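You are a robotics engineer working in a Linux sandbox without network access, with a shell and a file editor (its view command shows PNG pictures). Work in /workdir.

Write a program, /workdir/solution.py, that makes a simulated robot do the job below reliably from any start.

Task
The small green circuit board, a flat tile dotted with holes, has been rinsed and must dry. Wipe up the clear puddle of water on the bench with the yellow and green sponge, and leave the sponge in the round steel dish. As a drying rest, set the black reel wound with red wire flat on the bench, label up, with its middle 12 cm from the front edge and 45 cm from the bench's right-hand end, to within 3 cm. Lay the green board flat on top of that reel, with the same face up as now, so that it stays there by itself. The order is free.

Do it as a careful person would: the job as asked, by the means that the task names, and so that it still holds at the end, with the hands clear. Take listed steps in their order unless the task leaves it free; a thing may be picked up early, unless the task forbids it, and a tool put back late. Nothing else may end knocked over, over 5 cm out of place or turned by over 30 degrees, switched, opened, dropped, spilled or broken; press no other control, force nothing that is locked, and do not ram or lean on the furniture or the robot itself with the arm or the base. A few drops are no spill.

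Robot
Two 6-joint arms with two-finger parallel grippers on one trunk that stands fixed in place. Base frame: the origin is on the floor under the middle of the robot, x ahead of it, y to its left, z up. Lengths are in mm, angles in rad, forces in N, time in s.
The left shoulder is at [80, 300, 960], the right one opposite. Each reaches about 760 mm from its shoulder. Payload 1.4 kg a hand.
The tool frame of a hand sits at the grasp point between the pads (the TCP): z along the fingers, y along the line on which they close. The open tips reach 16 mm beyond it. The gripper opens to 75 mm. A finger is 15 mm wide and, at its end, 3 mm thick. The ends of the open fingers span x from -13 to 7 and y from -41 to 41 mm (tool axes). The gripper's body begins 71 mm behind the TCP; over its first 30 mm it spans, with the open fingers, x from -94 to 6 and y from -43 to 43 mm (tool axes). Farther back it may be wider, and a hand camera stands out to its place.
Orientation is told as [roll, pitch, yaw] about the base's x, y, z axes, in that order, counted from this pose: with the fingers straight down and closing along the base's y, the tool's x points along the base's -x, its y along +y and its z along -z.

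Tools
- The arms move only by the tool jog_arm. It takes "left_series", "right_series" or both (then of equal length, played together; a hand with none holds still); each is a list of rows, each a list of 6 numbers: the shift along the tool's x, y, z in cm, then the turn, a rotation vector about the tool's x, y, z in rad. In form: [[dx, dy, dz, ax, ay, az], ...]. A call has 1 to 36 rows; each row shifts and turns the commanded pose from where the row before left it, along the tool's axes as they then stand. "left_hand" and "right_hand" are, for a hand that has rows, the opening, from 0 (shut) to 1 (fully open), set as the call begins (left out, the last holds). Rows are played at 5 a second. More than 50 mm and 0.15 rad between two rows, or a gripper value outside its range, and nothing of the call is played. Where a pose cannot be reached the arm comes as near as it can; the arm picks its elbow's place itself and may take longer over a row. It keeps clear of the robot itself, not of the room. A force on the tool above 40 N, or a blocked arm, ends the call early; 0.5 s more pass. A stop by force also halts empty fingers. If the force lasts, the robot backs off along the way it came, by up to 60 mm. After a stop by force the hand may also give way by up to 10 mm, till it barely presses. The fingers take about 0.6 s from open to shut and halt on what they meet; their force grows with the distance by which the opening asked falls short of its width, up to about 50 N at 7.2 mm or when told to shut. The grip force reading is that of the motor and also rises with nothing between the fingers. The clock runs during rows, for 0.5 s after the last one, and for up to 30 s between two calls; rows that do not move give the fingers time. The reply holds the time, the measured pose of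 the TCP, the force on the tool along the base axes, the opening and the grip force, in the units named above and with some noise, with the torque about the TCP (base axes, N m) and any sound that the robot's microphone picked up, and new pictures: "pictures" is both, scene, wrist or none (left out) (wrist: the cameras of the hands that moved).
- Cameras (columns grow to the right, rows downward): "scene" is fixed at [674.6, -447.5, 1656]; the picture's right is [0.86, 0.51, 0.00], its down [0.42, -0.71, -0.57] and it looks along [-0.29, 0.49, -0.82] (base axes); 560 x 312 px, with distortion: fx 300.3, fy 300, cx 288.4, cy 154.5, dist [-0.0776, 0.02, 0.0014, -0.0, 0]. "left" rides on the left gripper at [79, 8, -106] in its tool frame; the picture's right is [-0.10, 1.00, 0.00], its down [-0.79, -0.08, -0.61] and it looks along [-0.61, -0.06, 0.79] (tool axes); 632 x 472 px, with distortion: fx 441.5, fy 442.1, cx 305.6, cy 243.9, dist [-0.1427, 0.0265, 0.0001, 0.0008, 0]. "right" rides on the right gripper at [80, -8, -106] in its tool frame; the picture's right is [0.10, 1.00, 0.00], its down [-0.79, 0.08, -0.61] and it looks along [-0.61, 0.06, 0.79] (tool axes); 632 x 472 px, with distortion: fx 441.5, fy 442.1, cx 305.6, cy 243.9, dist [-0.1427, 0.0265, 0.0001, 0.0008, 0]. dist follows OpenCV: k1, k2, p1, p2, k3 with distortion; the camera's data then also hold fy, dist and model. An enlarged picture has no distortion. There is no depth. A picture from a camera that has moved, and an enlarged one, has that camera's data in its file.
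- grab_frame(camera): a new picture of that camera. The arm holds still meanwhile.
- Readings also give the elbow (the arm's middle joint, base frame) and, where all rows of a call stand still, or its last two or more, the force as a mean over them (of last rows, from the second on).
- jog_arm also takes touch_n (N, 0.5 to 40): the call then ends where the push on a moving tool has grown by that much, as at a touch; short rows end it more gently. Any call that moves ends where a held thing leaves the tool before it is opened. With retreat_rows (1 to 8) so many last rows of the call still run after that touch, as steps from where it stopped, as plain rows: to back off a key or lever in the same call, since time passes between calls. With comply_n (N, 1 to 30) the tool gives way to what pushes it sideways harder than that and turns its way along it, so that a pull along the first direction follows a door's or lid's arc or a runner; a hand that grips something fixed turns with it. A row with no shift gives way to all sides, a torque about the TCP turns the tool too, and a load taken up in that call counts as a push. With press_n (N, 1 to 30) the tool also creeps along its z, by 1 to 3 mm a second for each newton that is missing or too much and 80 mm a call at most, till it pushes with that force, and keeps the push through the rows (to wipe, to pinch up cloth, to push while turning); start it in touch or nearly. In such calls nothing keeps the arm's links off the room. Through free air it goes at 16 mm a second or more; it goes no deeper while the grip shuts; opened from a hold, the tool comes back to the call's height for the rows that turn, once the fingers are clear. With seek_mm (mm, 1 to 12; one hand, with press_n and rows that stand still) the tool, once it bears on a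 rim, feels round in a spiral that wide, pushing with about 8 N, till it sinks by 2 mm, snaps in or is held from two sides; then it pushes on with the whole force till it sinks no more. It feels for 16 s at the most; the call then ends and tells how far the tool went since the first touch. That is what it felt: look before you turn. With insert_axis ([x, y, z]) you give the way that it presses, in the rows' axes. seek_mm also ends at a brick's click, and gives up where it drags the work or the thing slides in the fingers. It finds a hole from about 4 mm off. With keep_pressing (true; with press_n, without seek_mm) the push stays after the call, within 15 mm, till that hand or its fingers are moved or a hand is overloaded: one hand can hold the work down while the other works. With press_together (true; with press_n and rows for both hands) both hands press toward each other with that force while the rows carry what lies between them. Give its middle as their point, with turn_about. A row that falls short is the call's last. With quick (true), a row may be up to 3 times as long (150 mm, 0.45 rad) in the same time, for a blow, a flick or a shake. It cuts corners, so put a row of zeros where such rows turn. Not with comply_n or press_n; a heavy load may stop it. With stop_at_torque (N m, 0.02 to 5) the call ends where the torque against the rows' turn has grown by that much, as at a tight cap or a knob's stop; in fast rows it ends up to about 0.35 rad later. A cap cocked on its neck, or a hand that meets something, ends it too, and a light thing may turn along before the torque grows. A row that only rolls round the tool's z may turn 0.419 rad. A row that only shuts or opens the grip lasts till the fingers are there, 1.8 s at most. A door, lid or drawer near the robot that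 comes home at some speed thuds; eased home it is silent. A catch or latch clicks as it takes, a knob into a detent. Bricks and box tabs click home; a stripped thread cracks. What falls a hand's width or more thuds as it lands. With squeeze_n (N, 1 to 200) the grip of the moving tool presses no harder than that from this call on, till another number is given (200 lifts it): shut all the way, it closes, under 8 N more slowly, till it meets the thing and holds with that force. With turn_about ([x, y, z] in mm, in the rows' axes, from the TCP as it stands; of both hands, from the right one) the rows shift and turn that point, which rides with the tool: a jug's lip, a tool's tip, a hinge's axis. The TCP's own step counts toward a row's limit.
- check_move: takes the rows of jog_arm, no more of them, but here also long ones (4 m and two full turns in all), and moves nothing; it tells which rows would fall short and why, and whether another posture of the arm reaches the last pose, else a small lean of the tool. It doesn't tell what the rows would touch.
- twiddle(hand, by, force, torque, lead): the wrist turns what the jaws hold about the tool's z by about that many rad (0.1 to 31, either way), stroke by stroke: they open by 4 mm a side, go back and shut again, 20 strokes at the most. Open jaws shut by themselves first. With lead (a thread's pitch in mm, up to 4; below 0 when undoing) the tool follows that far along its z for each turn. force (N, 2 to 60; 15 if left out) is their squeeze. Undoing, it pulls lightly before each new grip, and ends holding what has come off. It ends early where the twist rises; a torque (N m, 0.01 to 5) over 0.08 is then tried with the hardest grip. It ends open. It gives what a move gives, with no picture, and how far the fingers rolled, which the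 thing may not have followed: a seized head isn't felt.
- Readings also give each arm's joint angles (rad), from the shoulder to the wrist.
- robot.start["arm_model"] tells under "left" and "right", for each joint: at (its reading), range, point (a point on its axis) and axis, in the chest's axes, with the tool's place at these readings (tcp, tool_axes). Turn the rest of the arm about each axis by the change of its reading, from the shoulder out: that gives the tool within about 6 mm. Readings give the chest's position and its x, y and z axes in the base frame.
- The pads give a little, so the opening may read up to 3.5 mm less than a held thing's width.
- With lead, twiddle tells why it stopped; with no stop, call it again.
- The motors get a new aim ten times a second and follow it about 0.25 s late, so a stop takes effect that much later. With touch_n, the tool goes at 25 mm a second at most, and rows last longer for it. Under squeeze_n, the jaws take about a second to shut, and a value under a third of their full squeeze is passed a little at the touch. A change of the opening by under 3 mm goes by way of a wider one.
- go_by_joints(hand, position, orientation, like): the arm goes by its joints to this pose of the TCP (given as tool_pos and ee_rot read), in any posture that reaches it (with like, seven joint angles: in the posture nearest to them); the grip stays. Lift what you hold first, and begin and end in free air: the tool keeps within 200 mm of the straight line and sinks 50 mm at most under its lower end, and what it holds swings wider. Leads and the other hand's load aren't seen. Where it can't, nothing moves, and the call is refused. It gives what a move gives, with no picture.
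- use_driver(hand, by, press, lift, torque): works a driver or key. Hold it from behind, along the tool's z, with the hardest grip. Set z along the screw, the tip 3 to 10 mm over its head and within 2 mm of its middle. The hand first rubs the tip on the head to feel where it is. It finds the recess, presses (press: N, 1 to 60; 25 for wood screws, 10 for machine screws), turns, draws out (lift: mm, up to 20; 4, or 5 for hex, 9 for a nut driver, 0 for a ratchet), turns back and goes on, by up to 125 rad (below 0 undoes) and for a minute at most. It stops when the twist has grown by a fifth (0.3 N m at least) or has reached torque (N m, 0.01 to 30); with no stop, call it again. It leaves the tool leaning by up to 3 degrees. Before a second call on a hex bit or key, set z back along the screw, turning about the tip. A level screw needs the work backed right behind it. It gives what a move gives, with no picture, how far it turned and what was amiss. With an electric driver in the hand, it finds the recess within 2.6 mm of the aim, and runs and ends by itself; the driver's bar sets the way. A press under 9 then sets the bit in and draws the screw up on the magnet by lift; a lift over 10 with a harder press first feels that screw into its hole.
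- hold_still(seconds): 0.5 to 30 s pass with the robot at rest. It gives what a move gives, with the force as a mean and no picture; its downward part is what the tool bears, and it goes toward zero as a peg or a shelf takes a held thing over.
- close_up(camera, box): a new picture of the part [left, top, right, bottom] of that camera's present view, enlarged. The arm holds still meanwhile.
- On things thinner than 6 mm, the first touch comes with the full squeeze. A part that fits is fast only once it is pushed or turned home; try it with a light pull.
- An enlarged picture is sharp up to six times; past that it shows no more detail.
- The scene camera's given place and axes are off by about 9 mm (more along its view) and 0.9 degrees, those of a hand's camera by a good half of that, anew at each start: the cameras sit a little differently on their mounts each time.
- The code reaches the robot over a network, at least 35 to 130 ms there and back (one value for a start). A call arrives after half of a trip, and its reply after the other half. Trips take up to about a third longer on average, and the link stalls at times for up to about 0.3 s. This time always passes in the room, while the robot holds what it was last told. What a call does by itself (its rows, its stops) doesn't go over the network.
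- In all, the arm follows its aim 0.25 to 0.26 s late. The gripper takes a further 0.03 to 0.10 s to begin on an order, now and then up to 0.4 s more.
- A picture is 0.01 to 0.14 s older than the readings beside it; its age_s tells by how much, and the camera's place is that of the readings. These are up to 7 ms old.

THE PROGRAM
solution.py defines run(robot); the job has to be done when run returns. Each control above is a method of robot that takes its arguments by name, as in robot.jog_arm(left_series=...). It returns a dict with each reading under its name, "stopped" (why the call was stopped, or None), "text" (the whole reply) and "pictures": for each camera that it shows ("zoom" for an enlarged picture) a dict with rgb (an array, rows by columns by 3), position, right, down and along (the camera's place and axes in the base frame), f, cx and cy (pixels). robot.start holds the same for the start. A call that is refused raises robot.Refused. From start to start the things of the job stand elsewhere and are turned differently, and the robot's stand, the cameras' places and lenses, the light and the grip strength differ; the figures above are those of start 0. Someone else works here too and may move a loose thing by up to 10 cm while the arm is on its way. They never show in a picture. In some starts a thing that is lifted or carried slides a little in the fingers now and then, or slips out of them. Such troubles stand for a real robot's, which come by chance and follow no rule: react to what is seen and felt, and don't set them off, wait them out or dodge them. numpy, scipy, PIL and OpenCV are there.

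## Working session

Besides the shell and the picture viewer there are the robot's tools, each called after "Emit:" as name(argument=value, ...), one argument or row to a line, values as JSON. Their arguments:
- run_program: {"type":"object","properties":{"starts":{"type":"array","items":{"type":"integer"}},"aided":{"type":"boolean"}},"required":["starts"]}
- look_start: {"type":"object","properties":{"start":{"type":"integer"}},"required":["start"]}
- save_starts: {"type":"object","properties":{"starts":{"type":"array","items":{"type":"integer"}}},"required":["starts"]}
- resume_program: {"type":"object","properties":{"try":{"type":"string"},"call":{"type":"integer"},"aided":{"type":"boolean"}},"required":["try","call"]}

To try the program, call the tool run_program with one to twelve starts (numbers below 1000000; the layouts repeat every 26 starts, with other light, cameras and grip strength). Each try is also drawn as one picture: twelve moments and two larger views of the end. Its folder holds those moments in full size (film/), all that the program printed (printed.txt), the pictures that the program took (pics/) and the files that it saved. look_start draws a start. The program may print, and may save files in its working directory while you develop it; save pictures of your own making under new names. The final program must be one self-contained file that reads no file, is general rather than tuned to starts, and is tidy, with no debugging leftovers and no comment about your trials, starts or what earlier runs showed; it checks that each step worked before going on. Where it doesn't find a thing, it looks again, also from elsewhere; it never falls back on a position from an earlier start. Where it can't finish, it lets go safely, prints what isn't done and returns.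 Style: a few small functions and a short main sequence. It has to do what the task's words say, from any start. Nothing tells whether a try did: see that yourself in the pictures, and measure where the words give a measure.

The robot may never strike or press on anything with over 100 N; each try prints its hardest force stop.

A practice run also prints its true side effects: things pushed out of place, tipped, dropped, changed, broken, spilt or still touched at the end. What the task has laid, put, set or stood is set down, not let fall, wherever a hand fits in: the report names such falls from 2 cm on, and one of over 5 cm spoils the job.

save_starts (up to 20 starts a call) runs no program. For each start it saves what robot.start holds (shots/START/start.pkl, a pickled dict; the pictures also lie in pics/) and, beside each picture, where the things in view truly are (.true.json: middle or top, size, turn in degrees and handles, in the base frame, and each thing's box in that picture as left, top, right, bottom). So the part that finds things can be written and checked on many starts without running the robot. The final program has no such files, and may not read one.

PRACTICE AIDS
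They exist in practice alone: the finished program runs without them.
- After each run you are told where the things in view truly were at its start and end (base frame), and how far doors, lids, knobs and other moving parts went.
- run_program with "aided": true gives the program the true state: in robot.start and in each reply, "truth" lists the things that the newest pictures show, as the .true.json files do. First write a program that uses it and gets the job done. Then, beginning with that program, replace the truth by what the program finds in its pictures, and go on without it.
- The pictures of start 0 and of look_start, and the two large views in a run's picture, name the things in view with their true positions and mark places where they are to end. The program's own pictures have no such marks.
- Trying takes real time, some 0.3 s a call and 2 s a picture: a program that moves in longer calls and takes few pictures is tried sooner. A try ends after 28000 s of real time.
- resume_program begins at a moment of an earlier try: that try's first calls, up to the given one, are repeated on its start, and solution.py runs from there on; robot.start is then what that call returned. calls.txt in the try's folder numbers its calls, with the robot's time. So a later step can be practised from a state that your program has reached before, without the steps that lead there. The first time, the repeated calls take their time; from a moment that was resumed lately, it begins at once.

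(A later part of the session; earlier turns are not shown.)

```bash
cd /workdir && cat p2.py
```

```text
def find_fingertips(grey):
    """The two fingertips in a hand camera's picture in which the open fingers are the dark things."""
    grey = cv2.GaussianBlur(grey, (0, 0), 0.8)[:350]
    tips = []
    for column in (135, 465):
        level = 0.65 * np.median(grey[332:, column - 8:column + 8]) + 0.35 * np.median(grey[120:200, 250:350])
        labels = cv2.connectedComponents((grey < level).astype(np.uint8))[1]
        rows, columns = np.nonzero(labels == labels[340, column])
        top = rows < rows.min() + 6
        tips.append([columns[top].mean(), rows[top].mean()])
    return np.array(tips)


def fit_mount(views):
    """Learn how a hand camera sits on its mount, from where its pictures show the fingertips."""
    view, belief = views[0], views[0].belief
    greys = [v.rgb.mean(2) / np.percentile(v.rgb.mean(2), 75) for v in views]
    tips = find_fingertips(np.max(greys, 0))

    def misfit(mean):
        tcp, axes = view.tool(mean)
        return (view.project(TIP * [[1, -1, 1], [1, 1, 1]] @ axes.T + tcp, mean) - tips).ravel()

    mean = belief.mean
    for _ in range(3):
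        mean, cov = kalman_step(belief.mean, belief.cov, mean, belief.at[view.side][-6:], misfit, np.full(4, 0.7))
    if np.abs(misfit(mean)).max() > 1.5 or np.abs(mean - belief.mean).max() > 30:
        return False
    belief.mean, belief.cov = mean, cov
    return True


def likeness(name, rgb):
    """A grey picture that is brighter on the thing than round it."""
    return -rgb[..., 1] if name == "reel" else rgb[..., 1] - rgb[..., 0]


def outline_samples(view, name, mean, count=90):
    """Points of the thing's own frame that lie on its outline in the picture, and the outward normals there."""
    points = OUTLINE[name]
    pixels = view.project(placed(points, mean[view.belief.at["seen"]]), mean)
    first = cv2.convexHull(pixels.astype(np.float32), returnPoints=False).ravel()
    second = np.roll(first, -1)
    sides = pixels[second] - pixels[first]
    lengths = np.linalg.norm(sides, axis=1) * (points[first, 2] == points[second, 2]) + 1e-9
    along = np.interp(np.arange(0.5, count) / count * lengths.sum(), np.r_[0, lengths.cumsum()], range(len(first) + 1))
    side, share = along.astype(int), along[:, None] % 1
    normals = sides[side, ::-1] * [1, -1] / np.linalg.norm(sides[side], axis=1)[:, None]
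    return points[first[side]] * (1 - share) + points[second[side]] * share, normals


def find_edges(grey, pixels, normals, reach):
    """Where the picture falls off most steeply along each normal, and how steeply."""
    steps = np.linspace(-1.5, 1.5, 61) * reach
    lines = pixels[:, None] + steps[None, :, None] * normals[:, None]
    profile = map_coordinates(grey, lines.T[::-1], order=1, mode="nearest").T
    fall = -gaussian_filter1d(profile, 3, axis=1, order=1) * np.exp(-0.5 * (steps / reach) ** 2)
    best = fall.argmax(1)
    return pixels + steps[best, None] * normals, fall.max(1) * 7.5


def fit_outline(view, name, guess, slack, least):
    """Fit a thing near the guess (x, y, z, yaw); slack tells how far its height and tilt may be off.

    Returns the share of its visible outline that fits, and the mean and covariance that follow.
    Of the 90 points on the outline, `least` are expected to be visible.
    """
    belief, seen = view.belief, view.belief.at["seen"]
    size_error = {"sponge": 0.015, "board": 0.004, "reel": 0.01}[name]
    spread = [50, 50, slack[0], 1e-3 if name == "reel" else 1, slack[1], slack[1], size_error]
    prior, prior_cov = belief.restarted("seen", np.r_[guess, 0, 0, 0], spread)
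    mean, scale = prior, view.scale(guess[:3])
    grey = cv2.GaussianBlur(likeness(name, view.rgb), (0, 0), 0.8)
    if name == "board":
        grey = cv2.morphologyEx(grey, cv2.MORPH_CLOSE, np.ones((int(1.5 * scale) * 2 + 1,) * 2))
    for reach in np.maximum(np.array([9, 7, 5, 3.5, 2.5, 1.5, 1.5]) * scale, 3):
        points, normals = outline_samples(view, name, mean)
        pixels = view.project(placed(points, mean[seen]), mean)
        edges, steep = find_edges(grey, pixels, normals, reach)
        visible = view.sees(pixels) & view.sees(edges)
        use = visible & (steep > max(4, 0.25 * np.percentile(steep, 70)))
        if use.sum() < 25:
            return 0, None, None

        def misfit(state):
            return ((view.project(placed(points, state[seen]), state) - edges) * normals).sum(1)[use]

        for _ in range(2):
            noise = 0.3 * reach * (1 + (misfit(mean) / (0.6 * reach)) ** 2)
            mean, cov = kalman_step(prior, prior_cov, mean, np.r_[belief.at[view.side], seen], misfit, noise)
    strain = (mean - prior) @ np.linalg.solve(prior_cov + 1e-10 * np.eye(len(mean)), mean - prior)
    share = (np.abs(misfit(mean)) < max(1.0, 0.8 * scale)).sum() / max(visible.sum(), least)
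    dbg(name, view.side, 'share %.2f strain %.1f vis %d rms %.2f' % (share, strain, visible.sum(), np.median(np.abs(misfit(mean))) / scale), mean[seen].round(3))
    return share * (strain < 30), mean, cov


def gap(name, points, place):
    """How far points lie outside the thing's footprint."""
    local = (points[..., :2] - place[:2]) @ turn(UP * place[3])[:2, :2]
    if name in ("reel", "dish"):
        return np.linalg.norm(local, axis=-1) - SIZE[name][0] / 2
    return (np.abs(local) - np.array(SIZE[name][:2]) / 2).max(-1)


def is_red(rgb):
    return (rgb[..., 0] > 1.7 * rgb[..., 1] + 8) & (rgb[..., 2] > 0.65 * rgb[..., 1])


def search_red(view, low, high, z):
    """Where the reel may stand, by the patches of red that may be the near side of its wire."""
    points, rgb, seen = view.from_above(low, high, z + 10)
    count, labels = cv2.connectedComponents((is_red(rgb) & seen).astype(np.uint8))
    patches = sorted((points[labels == label][:, :2] for label in range(1, count)), key=len, reverse=True)
    middles = [patch.mean(0) for patch in patches[:5] if len(patch) > 15]
    return [np.r_[middle + 17 * unit(middle - view.pose()[0][:2]), z, 0] for middle in middles]


def search_green(view, name, low, high, z):
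    """The likeliest few places of the sponge or the board, by colour and shape."""
    points, rgb, seen = view.from_above(low, high, z + SIZE[name][2])
    if seen.sum() < 400:
        return []
    tone = likeness(name, np.log(cv2.GaussianBlur(rgb, (0, 0), 1) + 3))
    like = np.where(seen, np.clip((tone - np.median(tone[seen]) - 0.05) / 0.15, 0, 1), 0.4).astype(np.float32)
    grid = np.dstack(np.mgrid[-70:71:2, -70:71:2])
    yaws, scores = np.arange(0, np.pi, 12 * DEG), []
    for yaw in yaws:
        outside = gap(name, grid, np.array([0, 0, 0, yaw]))
        core, border = outside < -3, (outside > 4) & (outside < 14)
        kernel = core / core.sum() - border / border.sum()
        scores.append(cv2.filter2D(like, -1, kernel.astype(np.float32)))
    best = np.max(scores, 0)
    peaks = np.argwhere((best == cv2.dilate(best, np.ones((25, 25)))) & (best > 0.3))
    peaks = sorted(map(tuple, peaks), key=lambda peak: -best[peak])[:3]
    return [np.r_[points[peak][:2], z, yaws[np.argmax([score[peak] for score in scores])]] for peak in peaks]


def search(view, name, low, high, z):
    """Guesses (x, y, z, yaw) of where a thing stands at the height z between two corners."""
    return search_red(view, low, high, z) if name == "reel" else search_green(view, name, low, high, z)


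def shows_red(view, place):
    """Whether there is red wire on what was fitted as the reel."""
    return is_red(view.rgb[view.covered_by(placed(OUTLINE["reel"], place)) & view.clear]).mean() > 0.004


def find_thing(view, name, guesses, slack, least):
    """Mean and covariance after the first guess that fits, or None."""
    for guess in guesses:
        share, mean, cov = fit_outline(view, name, guess, slack, least)
        if share > 0.78 and (name != "reel" or shows_red(view, mean[view.belief.at["seen"]])):
            return mean, cov
    return None


def find_dish(view, low, high, least=0.7):
    """Where the circle of the dish's rim fits best, and how well; `least` is the share of it to be seen."""
    grid = np.mgrid[-80:80.1:1.25, -80:80.1:1.25]
    rim = np.exp(-0.5 * ((np.hypot(*grid) - 73.5) / 1.5) ** 2)
    rim, angle = rim / rim.sum(), 2 * np.arctan2(grid[1], grid[0])
    points, rgb, seen = view.from_above(np.add(low, -80), np.add(high, 80), BENCH_Z + SIZE["dish"][2], 1.25)
    dx, dy = np.gradient(np.log(rgb.mean(2) + 10))
    xx, yy, xy = (cv2.GaussianBlur(part, (0, 0), 1.0) for part in (dx * dx, dy * dy, dx * dy))
    weight = seen / (xx + yy + 0.02 ** 2)
    score = (cv2.filter2D((xx - yy) * weight, -1, rim * np.cos(angle))
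             + cv2.filter2D(2 * xy * weight, -1, rim * np.sin(angle)))
    score = (score / np.maximum(cv2.filter2D(seen * 1.0, -1, rim), least))[64:-64, 64:-64]
    peak = np.unravel_index(score.argmax(), score.shape)
    dbg("dish", view.side, points[64:, 64:][peak], "%.2f" % score[peak])
    return score[peak], np.r_[points[64:, 64:][peak][:2], BENCH_Z, 0]


def find_water(view, low, high, things, least):
    """Points of the bench between two corners that are tinted by water, in patches of `least` mm2 or more."""
    points, rgb, seen = view.from_above(low, high, BENCH_Z, 1.5)
    camera = view.pose()[0]
    for name, place in things.items():
        for height in np.linspace(0, SIZE[name][2], 4):
            seen &= gap(name, points + (camera - points) * height / (camera[2] - BENCH_Z), place) > 6
    if seen.sum() < 500:
        return []
    tone = np.log(cv2.GaussianBlur(rgb, (0, 0), 1.2) + 1)
    tone -= np.median(tone[seen], 0)
    blue, green = tone[..., 2] - tone[..., 0], tone[..., 1] - tone[..., 0]
    other = ~seen | (tone[..., 1] < -0.45) | (green > 0.14) | (blue < -0.12)
    wet = (blue > 0.035) & (cv2.dilate(other.astype(np.uint8), np.ones((5, 5))) == 0)
    wet = cv2.morphologyEx(wet.astype(np.uint8), cv2.MORPH_OPEN, np.ones((3, 3)))
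    count, labels, stats, _ = cv2.connectedComponentsWithStats(wet)
    patches = []
    for label in range(1, count):
        patch = labels == label
        border = (cv2.dilate(patch.astype(np.uint8), np.ones((11, 11))) > 0) & ~patch
        step = np.median(blue[patch]) - np.median(blue[border])
        if stats[label, 4] * 1.5 ** 2 >= least:
            dbg("water", points[patch].mean(0).round(), stats[label, 4] * 2.25, "step %.3f other %.2f" % (step, other[border].mean()))
            if step > 0.03 and other[border].mean() < 0.25:
                patches.append(points[patch])
    return sorted(patches, key=len, reverse=True)


def shows_film(view, water):
    """Whether the bench is still darker inside the outline of the water than just outside it."""
    outline = cv2.convexHull(water[:, :2].astype(np.float32))[:, 0]
    outward = (outline - outline.mean(0)) / np.linalg.norm(outline - outline.mean(0), axis=1)[:, None]
    pairs = np.array([np.c_[outline + k * outward, np.full(len(outline), BENCH_Z)] for k in (-5, 5)])
    rgb, seen = view.colours(pairs, 2)
    step = np.log(rgb[0].mean(1) + 1) - np.log(rgb[1].mean(1) + 1)
    dbg("film", seen.all(0).mean(), np.percentile(step, [10, 25, 50, 75, 90]).round(3))
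    return seen.all(0).mean() < 0.6 or np.median(step[seen.all(0)]) < -0.015


def find_bench_side(views, low, high, z, axis):
    """Offset and slope of the bench's side across which `axis` (0 for x, 1 for y) leads onto it, or None."""
    found = []
    for view in views:
        points, rgb, seen = view.from_above(low, high, z)
        rise = gaussian_filter1d(np.log(rgb[..., 2] + 10), 1.2, axis=axis, order=1)
        rise *= cv2.erode(seen.astype(np.uint8), np.ones((7, 7)))
        found.append(points[(rise > 0.03) & (rise >= np.roll(rise, 1, axis)) & (rise >= np.roll(rise, -1, axis))])
    across, along = np.vstack(found)[:, [axis, 1 - axis]].T
    lines = [(offset, slope) for slope in np.arange(-0.06, 0.061, 0.005) for offset in np.arange(low[axis], high[axis])]
    votes = [np.sum(np.abs(across - offset - slope * along) < 2.5) for offset, slope in lines]
    offset, slope = lines[np.argmax(votes)]
    near = np.abs(across - offset - slope * along) < 3.5
    dbg("side", axis, offset, slope, max(votes), len(across), np.ptp(along[near]))
    return np.polyfit(along[near], across[near], 1)[::-1] if max(votes) > 20 else None
```

```bash
cd /workdir && cat p3.py rec.py mk.sh dev.py mont.py
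```

```text
# ---------------------------------------------------------------- moving

class Trouble(Exception):
    """A step has not worked."""


def between(first, second, share):
    return first[0] + (second[0] - first[0]) * share, first[1] @ turn(turn_vector(first[1].T @ second[1]) * share)


def distance(first, second, lever=230):
    """How far two poses are apart; a turn counts as the way of a lever's end."""
    return max(np.linalg.norm(second[0] - first[0]), lever * np.linalg.norm(turn_vector(first[1].T @ second[1])))


def shifted(pose, shift):
    return pose[0] + shift, pose[1]


def backed(pose, back, up=0.0):
    """The pose drawn back along the fingers and raised."""
    return shifted(pose, up * UP - back * pose[1][:, 2])


class Arm:
    """Moves one arm to true poses, as far as the belief knows them."""

    def __init__(self, cell, side):
        self.cell, self.side, self.chain = cell, side, Chain(cell.robot.start, side)
        self.load = None

    def read(self, name):
        return np.array(self.cell.reply[f"{self.side}_{name}"])

    def joints(self):
        return self.read("joint angles")[self.chain.used]

    def pose(self):
        return self.chain.true_pose(read_pose(self.cell.reply, self.side), self.joints(), self.cell.belief[self.side])

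    def heading(self, point):
        """The direction from the shoulder to a point."""
        x, y = point[:2] - self.chain.points[0, :2]
        return math.atan2(y, x)

    def solve(self, pose, joints=None, margin=0.02):
        joints = self.chain.start if joints is None else joints
        return self.chain.inverse(pose, joints, self.cell.belief[self.side], margin)

    def reaches(self, *poses):
        return all(self.solve(pose, margin=0.06)[1] < 1 for pose in poses)

    def jog(self, rows, **options):
        reply = self.cell.reply = self.cell.robot.jog_arm(**{self.side + "_series": rows}, **options)
        if "out of reach" in reply["text"]: dbg("REACH", self.side, [l for l in reply["text"].split("\n") if "out of reach" in l])
        if reply["stopped"]:
            raise Trouble(reply["stopped"])
        if self.load and self.read("gripper_width") < GRIP[self.load].least:
            raise Trouble(f"the {self.load} is not in the fingers")

    def play(self, path, step, **options):
        """Go through these joint readings in rows of `step` mm at most."""
        poses = [self.chain.forward(path[0])]
        for first, second in zip(path, path[1:]):
            marks = [self.chain.forward(joints) for joints in np.linspace(first, second, 5)]
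            count = int(4 * max(map(distance, marks, marks[1:])) / step) + 1
            poses += [self.chain.forward(joints) for joints in np.linspace(first, second, count + 1)[1:]]
        rows = [[*a[1].T @ (b[0] - a[0]) / 10, *turn_vector(a[1].T @ b[1])] for a, b in zip(poses, poses[1:])]
        rows = np.vstack([rows, np.zeros(6)]).tolist()
        self.cell.belief.drift(self.side, np.abs(np.diff(path, axis=0)).sum())
        for i in range(0, len(rows), 36):
            self.jog(rows[i:i + 36], **options)

    def swing(self, pose):
        """Go up out of the things' way, then by the joints through free air."""
        here = self.pose()
        if here[0][2] < BENCH_Z + 75:
            self.line(backed(here, 20, 12), backed(here, 20, max(12, BENCH_Z + 75 - here[0][2])))
        self.play([self.solve(self.pose(), self.joints(), 0)[0], self.solve(pose)[0]], 30)

    def line(self, *poses, step=15, **options):
        """Go in straight lines through the poses."""
        last = self.pose()
        path = [self.solve(last, self.joints(), 0)[0]]
        for pose in poses:
            count = int(distance(last, pose) / (0.9 * step)) + 1
            for share in np.arange(1, count + 1) / count:
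                path.append(self.solve(between(last, pose, share), path[-1])[0])
            last = pose
        self.play(path, step, **options)

    def settle(self, pose, within, tries=4):
        """Go to the pose, and take up what the soft joints leave over."""
        for _ in range(tries):
            if distance(self.pose(), pose, 100) > within:
                self.line(pose, step=10)
                dbg("   settle", (self.pose()[0] - pose[0]).round(1), (turn_vector(self.pose()[1] @ pose[1].T) / DEG).round(1), self.read("force"))

    def grip(self, width, force=15, load=None):
        """Open the fingers to a width, or shut them on a load."""
        self.load = load
        self.jog([[0.0] * 6] * 7, squeeze_n=force, **{self.side + "_hand": width / OPEN})
        dbg("grip", width, self.read("gripper_width"), self.read("grip_force"))


# ---------------------------------------------------------------- looking

HOME = {"left": (np.array([270.0, 330, 1000]), tool_axes(0, 0)),
        "right": (np.array([290.0, -300, 1010]), tool_axes(0, 0))}
LOOKOUTS = {"left": [(440, 220), (500, 80), (500, -60)], "right": [(440, -280), (500, -130), (500, 40)]}
CAMERA = np.array([79.0, 0, -106])
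NEAR, FAR = np.array([290.0, -420.0]), np.array([720.0, 420.0])
FLAT, LOOSE = (0.5, 0.2 * DEG), (6, 6 * DEG)
RAISED = {"sponge": 10, "board": 22}


class Cell:
    """The robot and what it knows of the bench."""

    def __init__(self, robot):
        self.robot, self.reply, self.belief = robot, robot.start, Belief()
        self.left, self.right = Arm(self, "left"), Arm(self, "right")
        self.seen, self.dish, self.corner, self.water = set(), None, None, None

    def place(self, name):
        return self.dish if name == "dish" else self.belief[name]

    def things(self, but=None):
        return {name: self.place(name) for name in sorted(self.seen - {but})}

    def other(self, arm):
        return self.left if arm is self.right else self.right

    def look(self, arm):
        picture = self.robot.grab_frame(camera=arm.side)["pictures"][arm.side]
        return View(picture, arm.side, self.reply, self.belief, arm.chain)

    def adopt(self, name, fit):
        if fit:
            self.belief.mean, self.belief.cov = fit
            self.belief.merge(name)
            self.seen.add(name)
        dbg("spot", name, self.belief["seen"].round(2) if fit else None)
        return bool(fit)

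    def confirm(self, view, name, least=45):
        """Find a thing again near the place where it is believed to be."""
        place = self.belief[name]
        raised = place[2] > BENCH_Z + 3
        guess = np.r_[place[:2], place[2] if raised else BENCH_Z, place[3]]
        return self.adopt(name, find_thing(view, name, [guess], LOOSE if raised else FLAT, least))

    def spot(self, view, name):
        """Find a thing anywhere in a picture: on the bench, or else raised and tilted."""
        if name == "dish":
            score, place = find_dish(view, NEAR, FAR)
            if score > 0.5:
                self.dish, self.seen = place, self.seen | {name}
            return score > 0.5
        if name in self.seen and self.confirm(view, name):
            return True
        fit = find_thing(view, name, search(view, name, NEAR, FAR, BENCH_Z), FLAT, 65)
        if not fit and name in self.seen and name in RAISED:
            fit = find_thing(view, name, search(view, name, NEAR, FAR, BENCH_Z + RAISED[name]), LOOSE, 65)
        return self.adopt(name, fit)


def park(arm):
    if not arm.load and distance(arm.pose(), HOME[arm.side]) > 40:
        arm.swing(HOME[arm.side])


def face(cell, arm, point, away=300):
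    """A picture that shows a point of the bench well, clear of the fingers, from as near as the arm gets."""
    park(cell.other(arm))
    for far, lean in itertools.product(range(away, 900, 50), np.arange(0, 41, 5) * DEG):
        axes = tool_axes(arm.heading(np.array(point)), lean)
        pose = np.r_[point[:2], BENCH_Z] - axes @ (CAMERA + far * np.array([-0.38, 0, 0.925])), axes
        if pose[0][2] > BENCH_Z + 80 and arm.reaches(pose):
            arm.swing(pose)
            break
    return cell.look(arm)


def locate(cell, name):
    """Look for a thing where it was last, and then all over the bench."""
    arms = [cell.right, cell.left] if name in ("sponge", "dish") else [cell.left, cell.right]
    arms = [arm for arm in arms if not arm.load]
    looks = [(arm, cell.place(name), away) for arm in arms for away in (280, 380) if name in cell.seen]
    looks += [(arm, (x + more, y), 350) for more in (0, 120) for arm in arms for x, y in LOOKOUTS[arm.side]]
    for arm, point, away in looks:
        view = face(cell, arm, point, away)
        if cell.spot(view, name):
            return view
    raise Trouble(f"the {name} is not to be seen")


def look_round(cell, arm):
    """Pictures of the arm's half of the bench; they also tell how its camera sits."""
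    arm.swing(HOME[arm.side])
    views = [cell.look(arm)] + [face(cell, arm, point, 350) for point in LOOKOUTS[arm.side]]
    for x, y in LOOKOUTS[arm.side][::-1] + [(None, None)]:
        if fit_mount(views):
            for view in views:
                view.mask_hand()
            return views
        if x:
            views.append(face(cell, arm, (x + 80, y + 40)))
    raise Trouble(f"the {arm.side} camera does not show its fingertips")


def find_corner(cell, views):
    """The bench's front right corner."""
    front = find_bench_side(views, (230, -340), (480, 300), BENCH_Z - 30, 0)
    for y in (-410, -370, -450):
        view = face(cell, cell.right, (front[0] + 60, y), 350)
        end = find_bench_side([view], (front[0] + 15, -560), (front[0] + 180, -280), BENCH_Z - 3, 1)
        if end is not None:
            y = end @ [1, front[0] + 80]
            return np.array([front @ [1, y + 450], y, BENCH_Z, 0])
    raise Trouble("the bench's end is not to be seen")


def find_puddle(cell, views):
    """The points of the puddle: the largest patch of water that a closer look bears out."""
    low, high = cell.corner[:2] + [10, 20], cell.corner[:2] + [280, 900]
    patches = [patch for view in views for patch in find_water(view, low, high, cell.things(), 500)]
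    for patch in sorted(patches, key=len, reverse=True)[:3]:
        view = face(cell, cell.left, patch.mean(0))
        near = find_water(view, np.maximum(patch.mean(0)[:2] - 100, low), patch.mean(0)[:2] + 100, cell.things(), 500)
        if near:
            return near[0]
    raise Trouble("the puddle is not to be seen")


def survey(cell):
    """Learn how the cameras sit and where everything is."""
    views = look_round(cell, cell.left) + look_round(cell, cell.right)
    for view, name in itertools.product(views, ("board", "sponge", "reel")):
        cell.spot(view, name)
    score, dish = max((find_dish(view, NEAR, FAR) for view in views[::-1][:4]), key=lambda found: found[0])
    if score > 0.5:
        cell.dish, cell.seen = dish, cell.seen | {"dish"}
    for name in sorted(SIZE.keys() - cell.seen):
        locate(cell, name)
    cell.corner = find_corner(cell, views)
    cell.water = find_puddle(cell, views)
    dbg("SURVEY", cell.corner, cell.things(), cell.water.mean(0), len(cell.water))


class _Rec:
    def __init__(s, robot):
        s._r = robot; s.start = robot.start; s.Refused = robot.Refused; s.log = [('start', {}, s._strip(robot.start))]
    def _strip(s, r):
        r = dict(r); r['pictures'] = {c: {k: v for k, v in p.items() if k != 'rgb'} for c, p in r.get('pictures', {}).items()}
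        return r
    def __getattr__(s, name):
        def call(**k):
            r = getattr(s._r, name)(**k); s.log.append((name, k, s._strip(r))); return r
        return call


_run = run
def run(robot):
    import pickle, builtins
    np.set_printoptions(linewidth=200, suppress=True)
    rec = _Rec(robot); out = open('dbg.txt', 'w')
    builtins.dbg = lambda *a: print(len(rec.log) - 1, *a, file=out, flush=True)
    try: _run(rec)
    finally: pickle.dump(rec.log, open('log.pkl', 'wb'))
cd /workdir; cat p1.py p2.py p3.py p4.py rec.py > solution.py; python -c "import solution"
import pickle, glob, builtins, numpy as np, cv2, os
from mont import mont
np.set_printoptions(linewidth=200,suppress=True)
builtins.dbg=lambda *a: None
def load(run):
    L=pickle.load(open(f'runs/{run}/log.pkl','rb'))
    nums=sorted({f.split('/')[-1].split('_')[0] for f in glob.glob(f'runs/{run}/pics/*.png')},key=int)
    it=iter(nums)
    for name,k,r in L:
        if r['pictures']:
            n=next(it)
            for c,p in r['pictures'].items():
                p['file']=f'runs/{run}/pics/{n}_{c}.png'; p['rgb']=cv2.imread(p['file'])[...,::-1].copy()
    return L
def src(*parts):
    g={}; exec(compile(''.join(open(p).read() for p in parts),'solution.py','exec'),g); return type('M',(),{k:(staticmethod(v) if callable(v) else v) for k,v in g.items() if not k.startswith('__')})
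def views(M,L):
    B=M.Belief(); ch={h:M.Chain(L[0][2],h) for h in ('left','right')}; V=[]; last=L[0][2]
    for i,(name,k,r) in enumerate(L):
        if 'left_tool_pos' in r: last=r
        for c,p in r['pictures'].items():
            cam=k['camera'] if c=='zoom' else c
            v=M.View(p,cam,last,B,ch.get(cam)); v.i=i; v.zoom=c=='zoom'; v.file=p['file']; V.append(v)
    return B,V
import sys, cv2, numpy as np
def mont(files, cols, scale, out, crop=None, labels=None):
    ims=[]
    for i,f in enumerate(files):
        im=cv2.imread(f) if isinstance(f,str) else f
        if crop: im=im[crop[1]:crop[3],crop[0]:crop[2]]
        im=cv2.resize(im,None,fx=scale,fy=scale,interpolation=cv2.INTER_CUBIC if scale>1 else cv2.INTER_AREA)
        cv2.putText(im,str(labels[i]) if labels is not None else (f[-30:] if isinstance(f,str) else str(i)),(4,16),0,0.5,(0,255,255),1)
        ims.append(im)
    h=max(i.shape[0] for i in ims); w=max(i.shape[1] for i in ims)
    rows=(len(ims)+cols-1)//cols
    M=np.zeros((rows*h,cols*w,3),np.uint8)
    for k,im in enumerate(ims):
        M[k//cols*h:k//cols*h+im.shape[0],k%cols*w:k%cols*w+im.shape[1]]=im
    cv2.imwrite(out,M)
```

```bash
cd /workdir && cat p4.py
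```

```text
# ---------------------------------------------------------------- planning

# The TCP's place behind a thing's middle and over its foot, the squeeze (N) and the least width in the fingers.
Grip = namedtuple("Grip", "back height force least")
GRIP = {"sponge": Grip(8, 25, 8, 25), "reel": Grip(0, 20, 15, 35), "board": Grip(2, 17.5, 15, 55)}
# Balls that hold the hand, in tool axes: x, y, z and radius. The last is the camera.
HAND = np.array([[0, 40, 8, 8], [0, -40, 8, 8], [-8, 46, -22, 14], [-8, -46, -22, 14], [84, 0, -110, 25]])
LEANS = np.array([20, 25, 30, 15, 35, 40, 10, 45, 5, 50]) * DEG


def wrapped(angle):
    """The same direction of a line, within a quarter turn of zero."""
    return (angle + np.pi / 2) % np.pi - np.pi / 2


def grip_pose(name, place, heading, lean):
    return place[:3] + turn(UP * heading) @ [-GRIP[name].back, 0, GRIP[name].height], tool_axes(heading, lean)


def is_clear(balls, things):
    """Whether balls (x, y, z, radius) touch none of the things."""
    low = balls[:, 2] - balls[:, 3]
    return not any(((gap(name, balls, place) < balls[:, 3]) & (low < place[2] + SIZE[name][2])).any()
                   for name, place in things.items())


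def hand_is_clear(pose, things):
    balls = np.c_[HAND[:, :3] @ pose[1].T + pose[0], HAND[:, 3]]
    return is_clear(balls, things) and balls[-1, 2] - balls[-1, 3] > BENCH_Z + 5


def has_room(name, place, things, margin):
    """Whether a thing at this place keeps a margin to the others."""
    corners = placed(OUTLINE[name] * [1, 1, 0], np.r_[place, 0, 0, 0])
    edge = np.linspace(corners, np.roll(corners, 1, 0), 5).reshape(-1, 3)
    return is_clear(np.c_[edge, np.full(len(edge), margin)], things)


def spots_near(cell, place, radii):
    """Places on the front part of the bench round a place, the nearest first."""
    spots = [np.r_[place[:2] + shift[:2], BENCH_Z, place[3]] for r in radii for shift in ring(r, 0, 8 if r else 1)]
    return [spot for spot in spots if 55 < spot[0] - cell.corner[0] < 225 and spot[1] - cell.corner[1] > 80]


def headings(arm, name, place):
    """The headings from which the fingers can take a thing."""
    straight = arm.heading(place)
    if name == "reel":
        return straight + np.array([0, 25, -25, 50, -50]) * DEG
    return [straight + wrapped(place[3] + (np.pi / 2 if name == "board" else 0) - straight)]


def goal_pose(arm, name, goal, lean):
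    """The pose in which the arm holds a thing at the goal, or None; the soft sponge may be tilted for it."""
    for more in np.array([0, 5, 10] if name == "sponge" else [0]) * DEG:
        pose = grip_pose(name, goal, arm.heading(goal), lean + more)
        if arm.reaches(backed(pose, -5, 30)):
            return pose
    return None


def plan_grip(cell, name, place, goals):
    """An arm, a heading and a lean with which a thing can be taken from a place to the goals, or None."""
    things = cell.things(but=name)
    arms = [cell.right] if name == "sponge" else [cell.left, cell.right]
    for arm, lean in itertools.product(arms, LEANS[LEANS < 41 * DEG]):
        for heading in headings(arm, name, place):
            pose = grip_pose(name, place, heading, lean)
            if (hand_is_clear(pose, things) and arm.reaches(backed(pose, -5, 30), backed(pose, 60, 12))
                    and all(goal_pose(arm, name, goal, lean) for goal in goals)):
                return arm, heading, lean
    return None


def plan_nudge(cell, name, goals):
    """An arm, two poses and the new place, to slide and turn a thing to where it can be taken, or None."""
    place, things = cell.belief[name], cell.things(but=name)
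    taker = cell.right if name == "sponge" else cell.left
    for spot, share in itertools.product([place] + spots_near(cell, place, (45, 90)), (1, 0.7)):
        angle = share * (taker.heading(spot) - headings(taker, name, spot)[0])
        if not plan_grip(cell, name, spot + [0, 0, 0, angle], goals):
            continue
        for angle in np.clip(angle, -np.array([50, 25]) * DEG, np.array([50, 25]) * DEG):
            way = np.linspace(place, spot + [0, 0, 0, angle], 7)
            if not all(has_room(name, stop, things, 3) for stop in way[1:]):
                continue
            for arm, lean in itertools.product((taker, cell.other(taker)), LEANS):
                first = arm.heading(way[3]) - angle / 2
                poses = [(stop[:3] + (SIZE[name][2] + 10) * UP, tool_axes(first + stop[3] - place[3], lean))
                         for stop in way[::3]]
                if all(hand_is_clear(pose, things) and arm.reaches(backed(pose, -5, 20)) for pose in poses):
                    return arm, poses[0], poses[-1], way[-1]
    return None


# ---------------------------------------------------------------- handling

def hover(cell, arm, name, pose):
    """Look at a thing from over it; whether it is still about where it was."""
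    park(cell.other(arm))
    before = cell.belief[name]
    arm.swing(backed(pose, 60, 12))
    if not cell.spot(cell.look(arm), name):
        raise Trouble(f"the {name} is not where it was")
    return np.linalg.norm(cell.belief[name][:2] - before[:2]) < 15


def nudge(cell, name, goals):
    """Slide and turn a thing with two fingertips on its top."""
    plan = plan_nudge(cell, name, goals)
    if not plan:
        raise Trouble(f"the {name} lies where no hand can take it")
    arm, first, last, place = plan
    dbg("NUDGE", arm.side, first[0], last[0], place - cell.belief[name], np.degrees(np.arccos(-first[1][2, 2])))
    before = cell.belief[name]
    if hover(cell, arm, name, backed(first, -10)):
        first, last = (shifted(pose, (cell.belief[name] - before)[:3] * [1, 1, 0]) for pose in (first, last))
        arm.grip(SIZE[name][1] - 24)
        arm.settle(shifted(first, 18 * UP), 3)
        arm.settle(first, 3, tries=2)
        cell.belief.expect(name, place)
        arm.line(last, step=10)
        arm.line(shifted(arm.pose(), 35 * UP))
        arm.grip(OPEN)
        locate(cell, name)


def close_in(cell, arm, name, heading, lean):
    """Bring the open fingers round a thing, looking once more just before they get there."""
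    def pose():
        place = cell.belief[name]
        nearest = heading + wrapped(headings(arm, name, place)[0] - heading)
        return grip_pose(name, place, heading if name == "reel" else nearest, lean)

    back = SIZE[name][2] + 8
    arm.settle(backed(pose(), back), 2.5)
    before = cell.belief[name]
    if not cell.confirm(cell.look(arm), name) or np.linalg.norm(cell.belief[name][:2] - before[:2]) > 10:
        raise Trouble(f"the {name} is not where it was")
    arm.settle(backed(pose(), back), 1.2)
    target = pose()
    cell.belief.expect(name, cell.belief[name])
    arm.settle(target, 1.5, tries=3)
    dbg("AT", name, (arm.pose()[0] - target[0]) @ turn(UP * heading), arm.read("force"))
    if arm.pose()[0][2] - target[0][2] > (3.5 if name == "board" else 7):
        raise Trouble(f"a finger has come down on the {name}")


def take(cell, name, goals):
    """Pick a thing up so that it can be brought to the goals; the arm that holds it and its lean."""
    for _ in range(6):
        plan = plan_grip(cell, name, cell.belief[name], goals)
        if not plan:
            nudge(cell, name, goals)
            continue
        arm, heading, lean = plan
        dbg("PLAN", name, arm.side, round(heading / DEG), round(lean / DEG))
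        if hover(cell, arm, name, grip_pose(name, cell.belief[name], heading, lean)):
            close_in(cell, arm, name, heading, lean)
            arm.grip(0, GRIP[name].force, load=name)
            return arm, lean
    raise Trouble(f"the {name} could not be taken")


def held_place(arm, pose):
    """About where the load is with the tool at this pose."""
    grip, heading = GRIP[arm.load], math.atan2(-pose[1][0, 1], pose[1][1, 1])
    yaw = heading + (np.pi / 2 if arm.load == "board" else 0)
    return np.r_[pose[0] + turn(UP * heading) @ [grip.back, 0, -grip.height], yaw]


def carry(cell, arm, pose):
    """Take the load to over the pose, as low as the things on the way allow."""
    things, start = cell.things(but=arm.load), arm.pose()
    for lift in (16, 28, 40, 56):
        z = BENCH_Z + GRIP[arm.load].height + lift
        first, last = ((np.r_[end[0][:2], max(z, end[0][2])], end[1]) for end in (start, pose))
        way = [between(first, last, share) for share in np.linspace(0, 1, 20)]
        if "dish" in things and all(hand_is_clear(shifted(stop, -6 * UP), things)
                                    and has_room(arm.load, held_place(arm, stop), things, 10) for stop in way):
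            break
    dbg("CARRY", arm.load, lift)
    for stop in (first, last):
        arm.line(stop)
        arm.settle(stop, 4, tries=2)
        cell.belief.expect(arm.load, held_place(arm, arm.pose()))


def set_down(cell, arm, pose, slack):
    """Lower the load to the pose and let go, unless it meets something more than `slack` too high."""
    name = arm.load
    arm.settle(shifted(pose, (slack + 4) * UP), 1.5)
    arm.settle(shifted(pose, -1 * UP), 1.5, tries=3)
    dbg("DOWN", name, (arm.pose()[0] - pose[0]).round(1), arm.read("force"))
    if arm.pose()[0][2] - pose[0][2] > slack:
        raise Trouble(f"the {name} does not come down")
    cell.belief.expect(name, held_place(arm, (pose[0] + (name == "sponge") * 5 * UP, pose[1])))
    arm.grip(OPEN)
    arm.line(backed(arm.pose(), 25, 15), step=8)


def lay_aside(cell, arm):
    """Lay the load on a free part of the bench, well away from the reel's goal."""
    lean, things = math.acos(-arm.pose()[1][2, 2]), cell.things(but=arm.load)
    near = reel_goal(cell) + [30, 100, 0, 0] if cell.water is None else held_place(arm, arm.pose())
    for spot in spots_near(cell, near, (0, 30, 60, 90, 120, 150)):
        pose = grip_pose(arm.load, spot, arm.heading(spot), lean)
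        if (np.linalg.norm((spot - reel_goal(cell))[:2]) > 90 and has_room(arm.load, held_place(arm, pose), things, 25)
                and hand_is_clear(pose, things) and arm.reaches(pose)):
            carry(cell, arm, pose)
            return set_down(cell, arm, pose, 20)
    raise Trouble(f"there is no room for the {arm.load}")


def recover(cell):
    """After trouble: lay down what is still held, open the hands and draw them up."""
    for arm in (cell.left, cell.right):
        if arm.load and arm.read("gripper_width") >= GRIP[arm.load].least:
            with suppress(Trouble, cell.robot.Refused):
                lay_aside(cell, arm)
        if arm.load:
            cell.belief.expect(arm.load, held_place(arm, arm.pose()) * [1, 1, 0, 1] + [0, 0, BENCH_Z, 0])
        with suppress(Trouble, cell.robot.Refused):
            if arm.load or arm.read("gripper_width") < OPEN - 2:
                arm.load = None
                arm.line(backed(arm.pose(), 25, 30))
                arm.grip(OPEN)


# ---------------------------------------------------------------- the job

def reel_goal(cell):
    return cell.corner + [120, 450, 0, 0]


def wipe(cell, arm, lean):
    """Rub the sponge to and fro over the puddle until the other hand's camera shows it dry."""
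    water = cell.water
    for _ in range(3):
        middle = (water.min(0) + water.max(0)) / 2
        pose = goal_pose(arm, "sponge", middle, lean) or grip_pose("sponge", middle, arm.heading(middle), lean)
        across, ahead = pose[1][:, 1], np.cross(pose[1][:, 1], UP)
        for start in (shifted(pose, 25 * across), shifted(pose, -25 * across)):
            carry(cell, arm, start)
            arm.settle(shifted(start, 2 * UP), 3, tries=2)
            strokes = [shifted(pose, (pose[0] - start[0]) * k) for k in (2, -2, 2, -2, 0)]
            arm.line(*strokes, press_n=2, insert_axis=(pose[1].T @ -UP).tolist())
            dbg("WIPED", (arm.pose()[0] - pose[0]).round(1), arm.read("force"), arm.read("gripper_width"))
        carry(cell, arm, shifted(pose, -140 * ahead))
        view = face(cell, cell.other(arm), middle)
        view.hide(placed(slab(120, 90, 8, 0, 50), np.r_[held_place(arm, arm.pose()), 0, 0, 0]))
        park(cell.other(arm))
        rest = find_water(view, np.maximum(middle[:2] - 80, cell.corner[:2] + 10), middle[:2] + 80, cell.things("sponge"), 60)
        if not rest and not shows_film(view, cell.water):
            cell.water = None
            return
        water = np.vstack(rest) if rest else cell.water
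    raise Trouble("the bench is still wet")


def stow(cell, arm, lean):
    """Lay the sponge in the dish, after a look from over it that the dish is still there."""
    pose = goal_pose(arm, "sponge", cell.dish, lean)
    carry(cell, arm, pose)
    view = cell.look(arm)
    view.hide(placed(slab(104, 76, 8, -3, 36), np.r_[held_place(arm, arm.pose()), 0, 0, 0]))
    score, dish = find_dish(view, cell.dish[:2] - 18, cell.dish[:2] + 18, least=0.25)
    if score < 0.5:
        cell.seen.remove("dish")
        raise Trouble("the dish is not where it was")
    set_down(cell, arm, shifted(pose, (dish - cell.dish)[:3] + 8 * UP), 14)


def clean_up(cell):
    goals = [cell.dish] + ([] if cell.water is None else [cell.water.mean(0)])
    arm, lean = take(cell, "sponge", goals)
    if cell.water is not None:
        wipe(cell, arm, lean)
    stow(cell, arm, lean)


def is_clean(cell):
    if "dish" not in cell.seen:
        locate(cell, "dish")
    view = locate(cell, "sponge")
    if gap("dish", cell.belief["sponge"], cell.dish) > 0:
        return False
    if not cell.spot(view, "dish"):
        locate(cell, "dish")
    offset = (cell.belief["sponge"] - cell.dish)[:3]
    dbg("IN DISH", offset)
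    return cell.water is None and np.linalg.norm(offset[:2]) < 22 and offset[2] < 24


def set_reel(cell):
    goal, board = reel_goal(cell), cell.belief["board"]
    if gap("board", cell.belief["reel"], board) < 20 or gap("board", goal, board) < 45:
        locate(cell, "board")
        return lay_aside(cell, take(cell, "board", [])[0])
    arm, lean = take(cell, "reel", [goal])
    pose = goal_pose(arm, "reel", goal, lean)
    carry(cell, arm, pose)
    set_down(cell, arm, pose, 8)


def locate_both(cell):
    """Find the board and the reel, which may be under it; the board's tilt."""
    view = locate(cell, "board")
    tilt = np.linalg.norm(cell.belief["seen"][4:6])
    hide_board(cell, view)
    if not cell.confirm(view, "reel", least=28):
        locate(cell, "reel")
    return tilt


def is_reel_set(cell):
    if cell.belief["board"][2] > BENCH_Z + 3:
        locate_both(cell)
    else:
        locate(cell, "reel")
    dbg("REEL OFF", cell.belief["reel"] - reel_goal(cell))
    return np.linalg.norm((cell.belief["reel"] - reel_goal(cell))[:2]) < 18


def board_goal(cell):
    """The board's place on the reel, with its feet hanging round the flange."""
    return np.r_[cell.belief["reel"][:2], BENCH_Z + RAISED["board"], 0]


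def hide_board(cell, view):
    view.hide(placed(slab(75, 55, 1, -2, 10), cell.belief["seen"]))


def lay_board(cell):
    arm, lean = take(cell, "board", [board_goal(cell)])
    carry(cell, arm, goal_pose(arm, "board", board_goal(cell), lean))
    view = cell.look(arm)
    if not cell.confirm(view, "board"):
        raise Trouble("the board does not sit well in the fingers")
    level = turn([*-cell.belief["seen"][4:6], 0])
    hide_board(cell, view)
    if not cell.confirm(view, "reel", least=28):
        raise Trouble("the reel is not where it was")
    position, axes = arm.pose()
    set_down(cell, arm, (board_goal(cell)[:3] + level @ (position - cell.belief["board"][:3]), level @ axes), 4)


def is_board_laid(cell):
    locate(cell, "board")
    tilt = np.linalg.norm(cell.belief["seen"][4:6])
    offset = (cell.belief["board"] - board_goal(cell))[:3]
    dbg("ON REEL", offset, tilt / DEG)
    return np.linalg.norm(offset[:2]) < 8 and abs(offset[2]) < 6 and tilt < 4 * DEG


STEPS = {"wiping up and leaving the sponge in the dish": (is_clean, clean_up),
         "setting the reel in its place": (is_reel_set, set_reel),
         "laying the board on the reel": (is_board_laid, lay_board)}


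def work(cell, tries):
    """Check the steps in turn and do the first that is not done and has tries left; the steps not done."""
    undone = []
    for step, (is_done, do) in STEPS.items():
        try:
            if is_done(cell):
                continue
            undone.append(step)
            if tries[step]:
                do(cell)
        except (Trouble, cell.robot.Refused) as trouble:
            print(f"Trouble in {step}: {trouble}"); dbg("TROUBLE", trouble)
            undone.append(step)
            recover(cell)
        if tries[step]:
            tries[step] -= 1
            return None
    return sorted(set(undone))


def run(robot):
    cell = Cell(robot)
    survey(cell)
    tries, undone = dict.fromkeys(STEPS, 7), None
    while undone is None:
        undone = work(cell, tries)
    park(cell.left)
    park(cell.right)
    for step in undone:
        print("Not done:", step)
```

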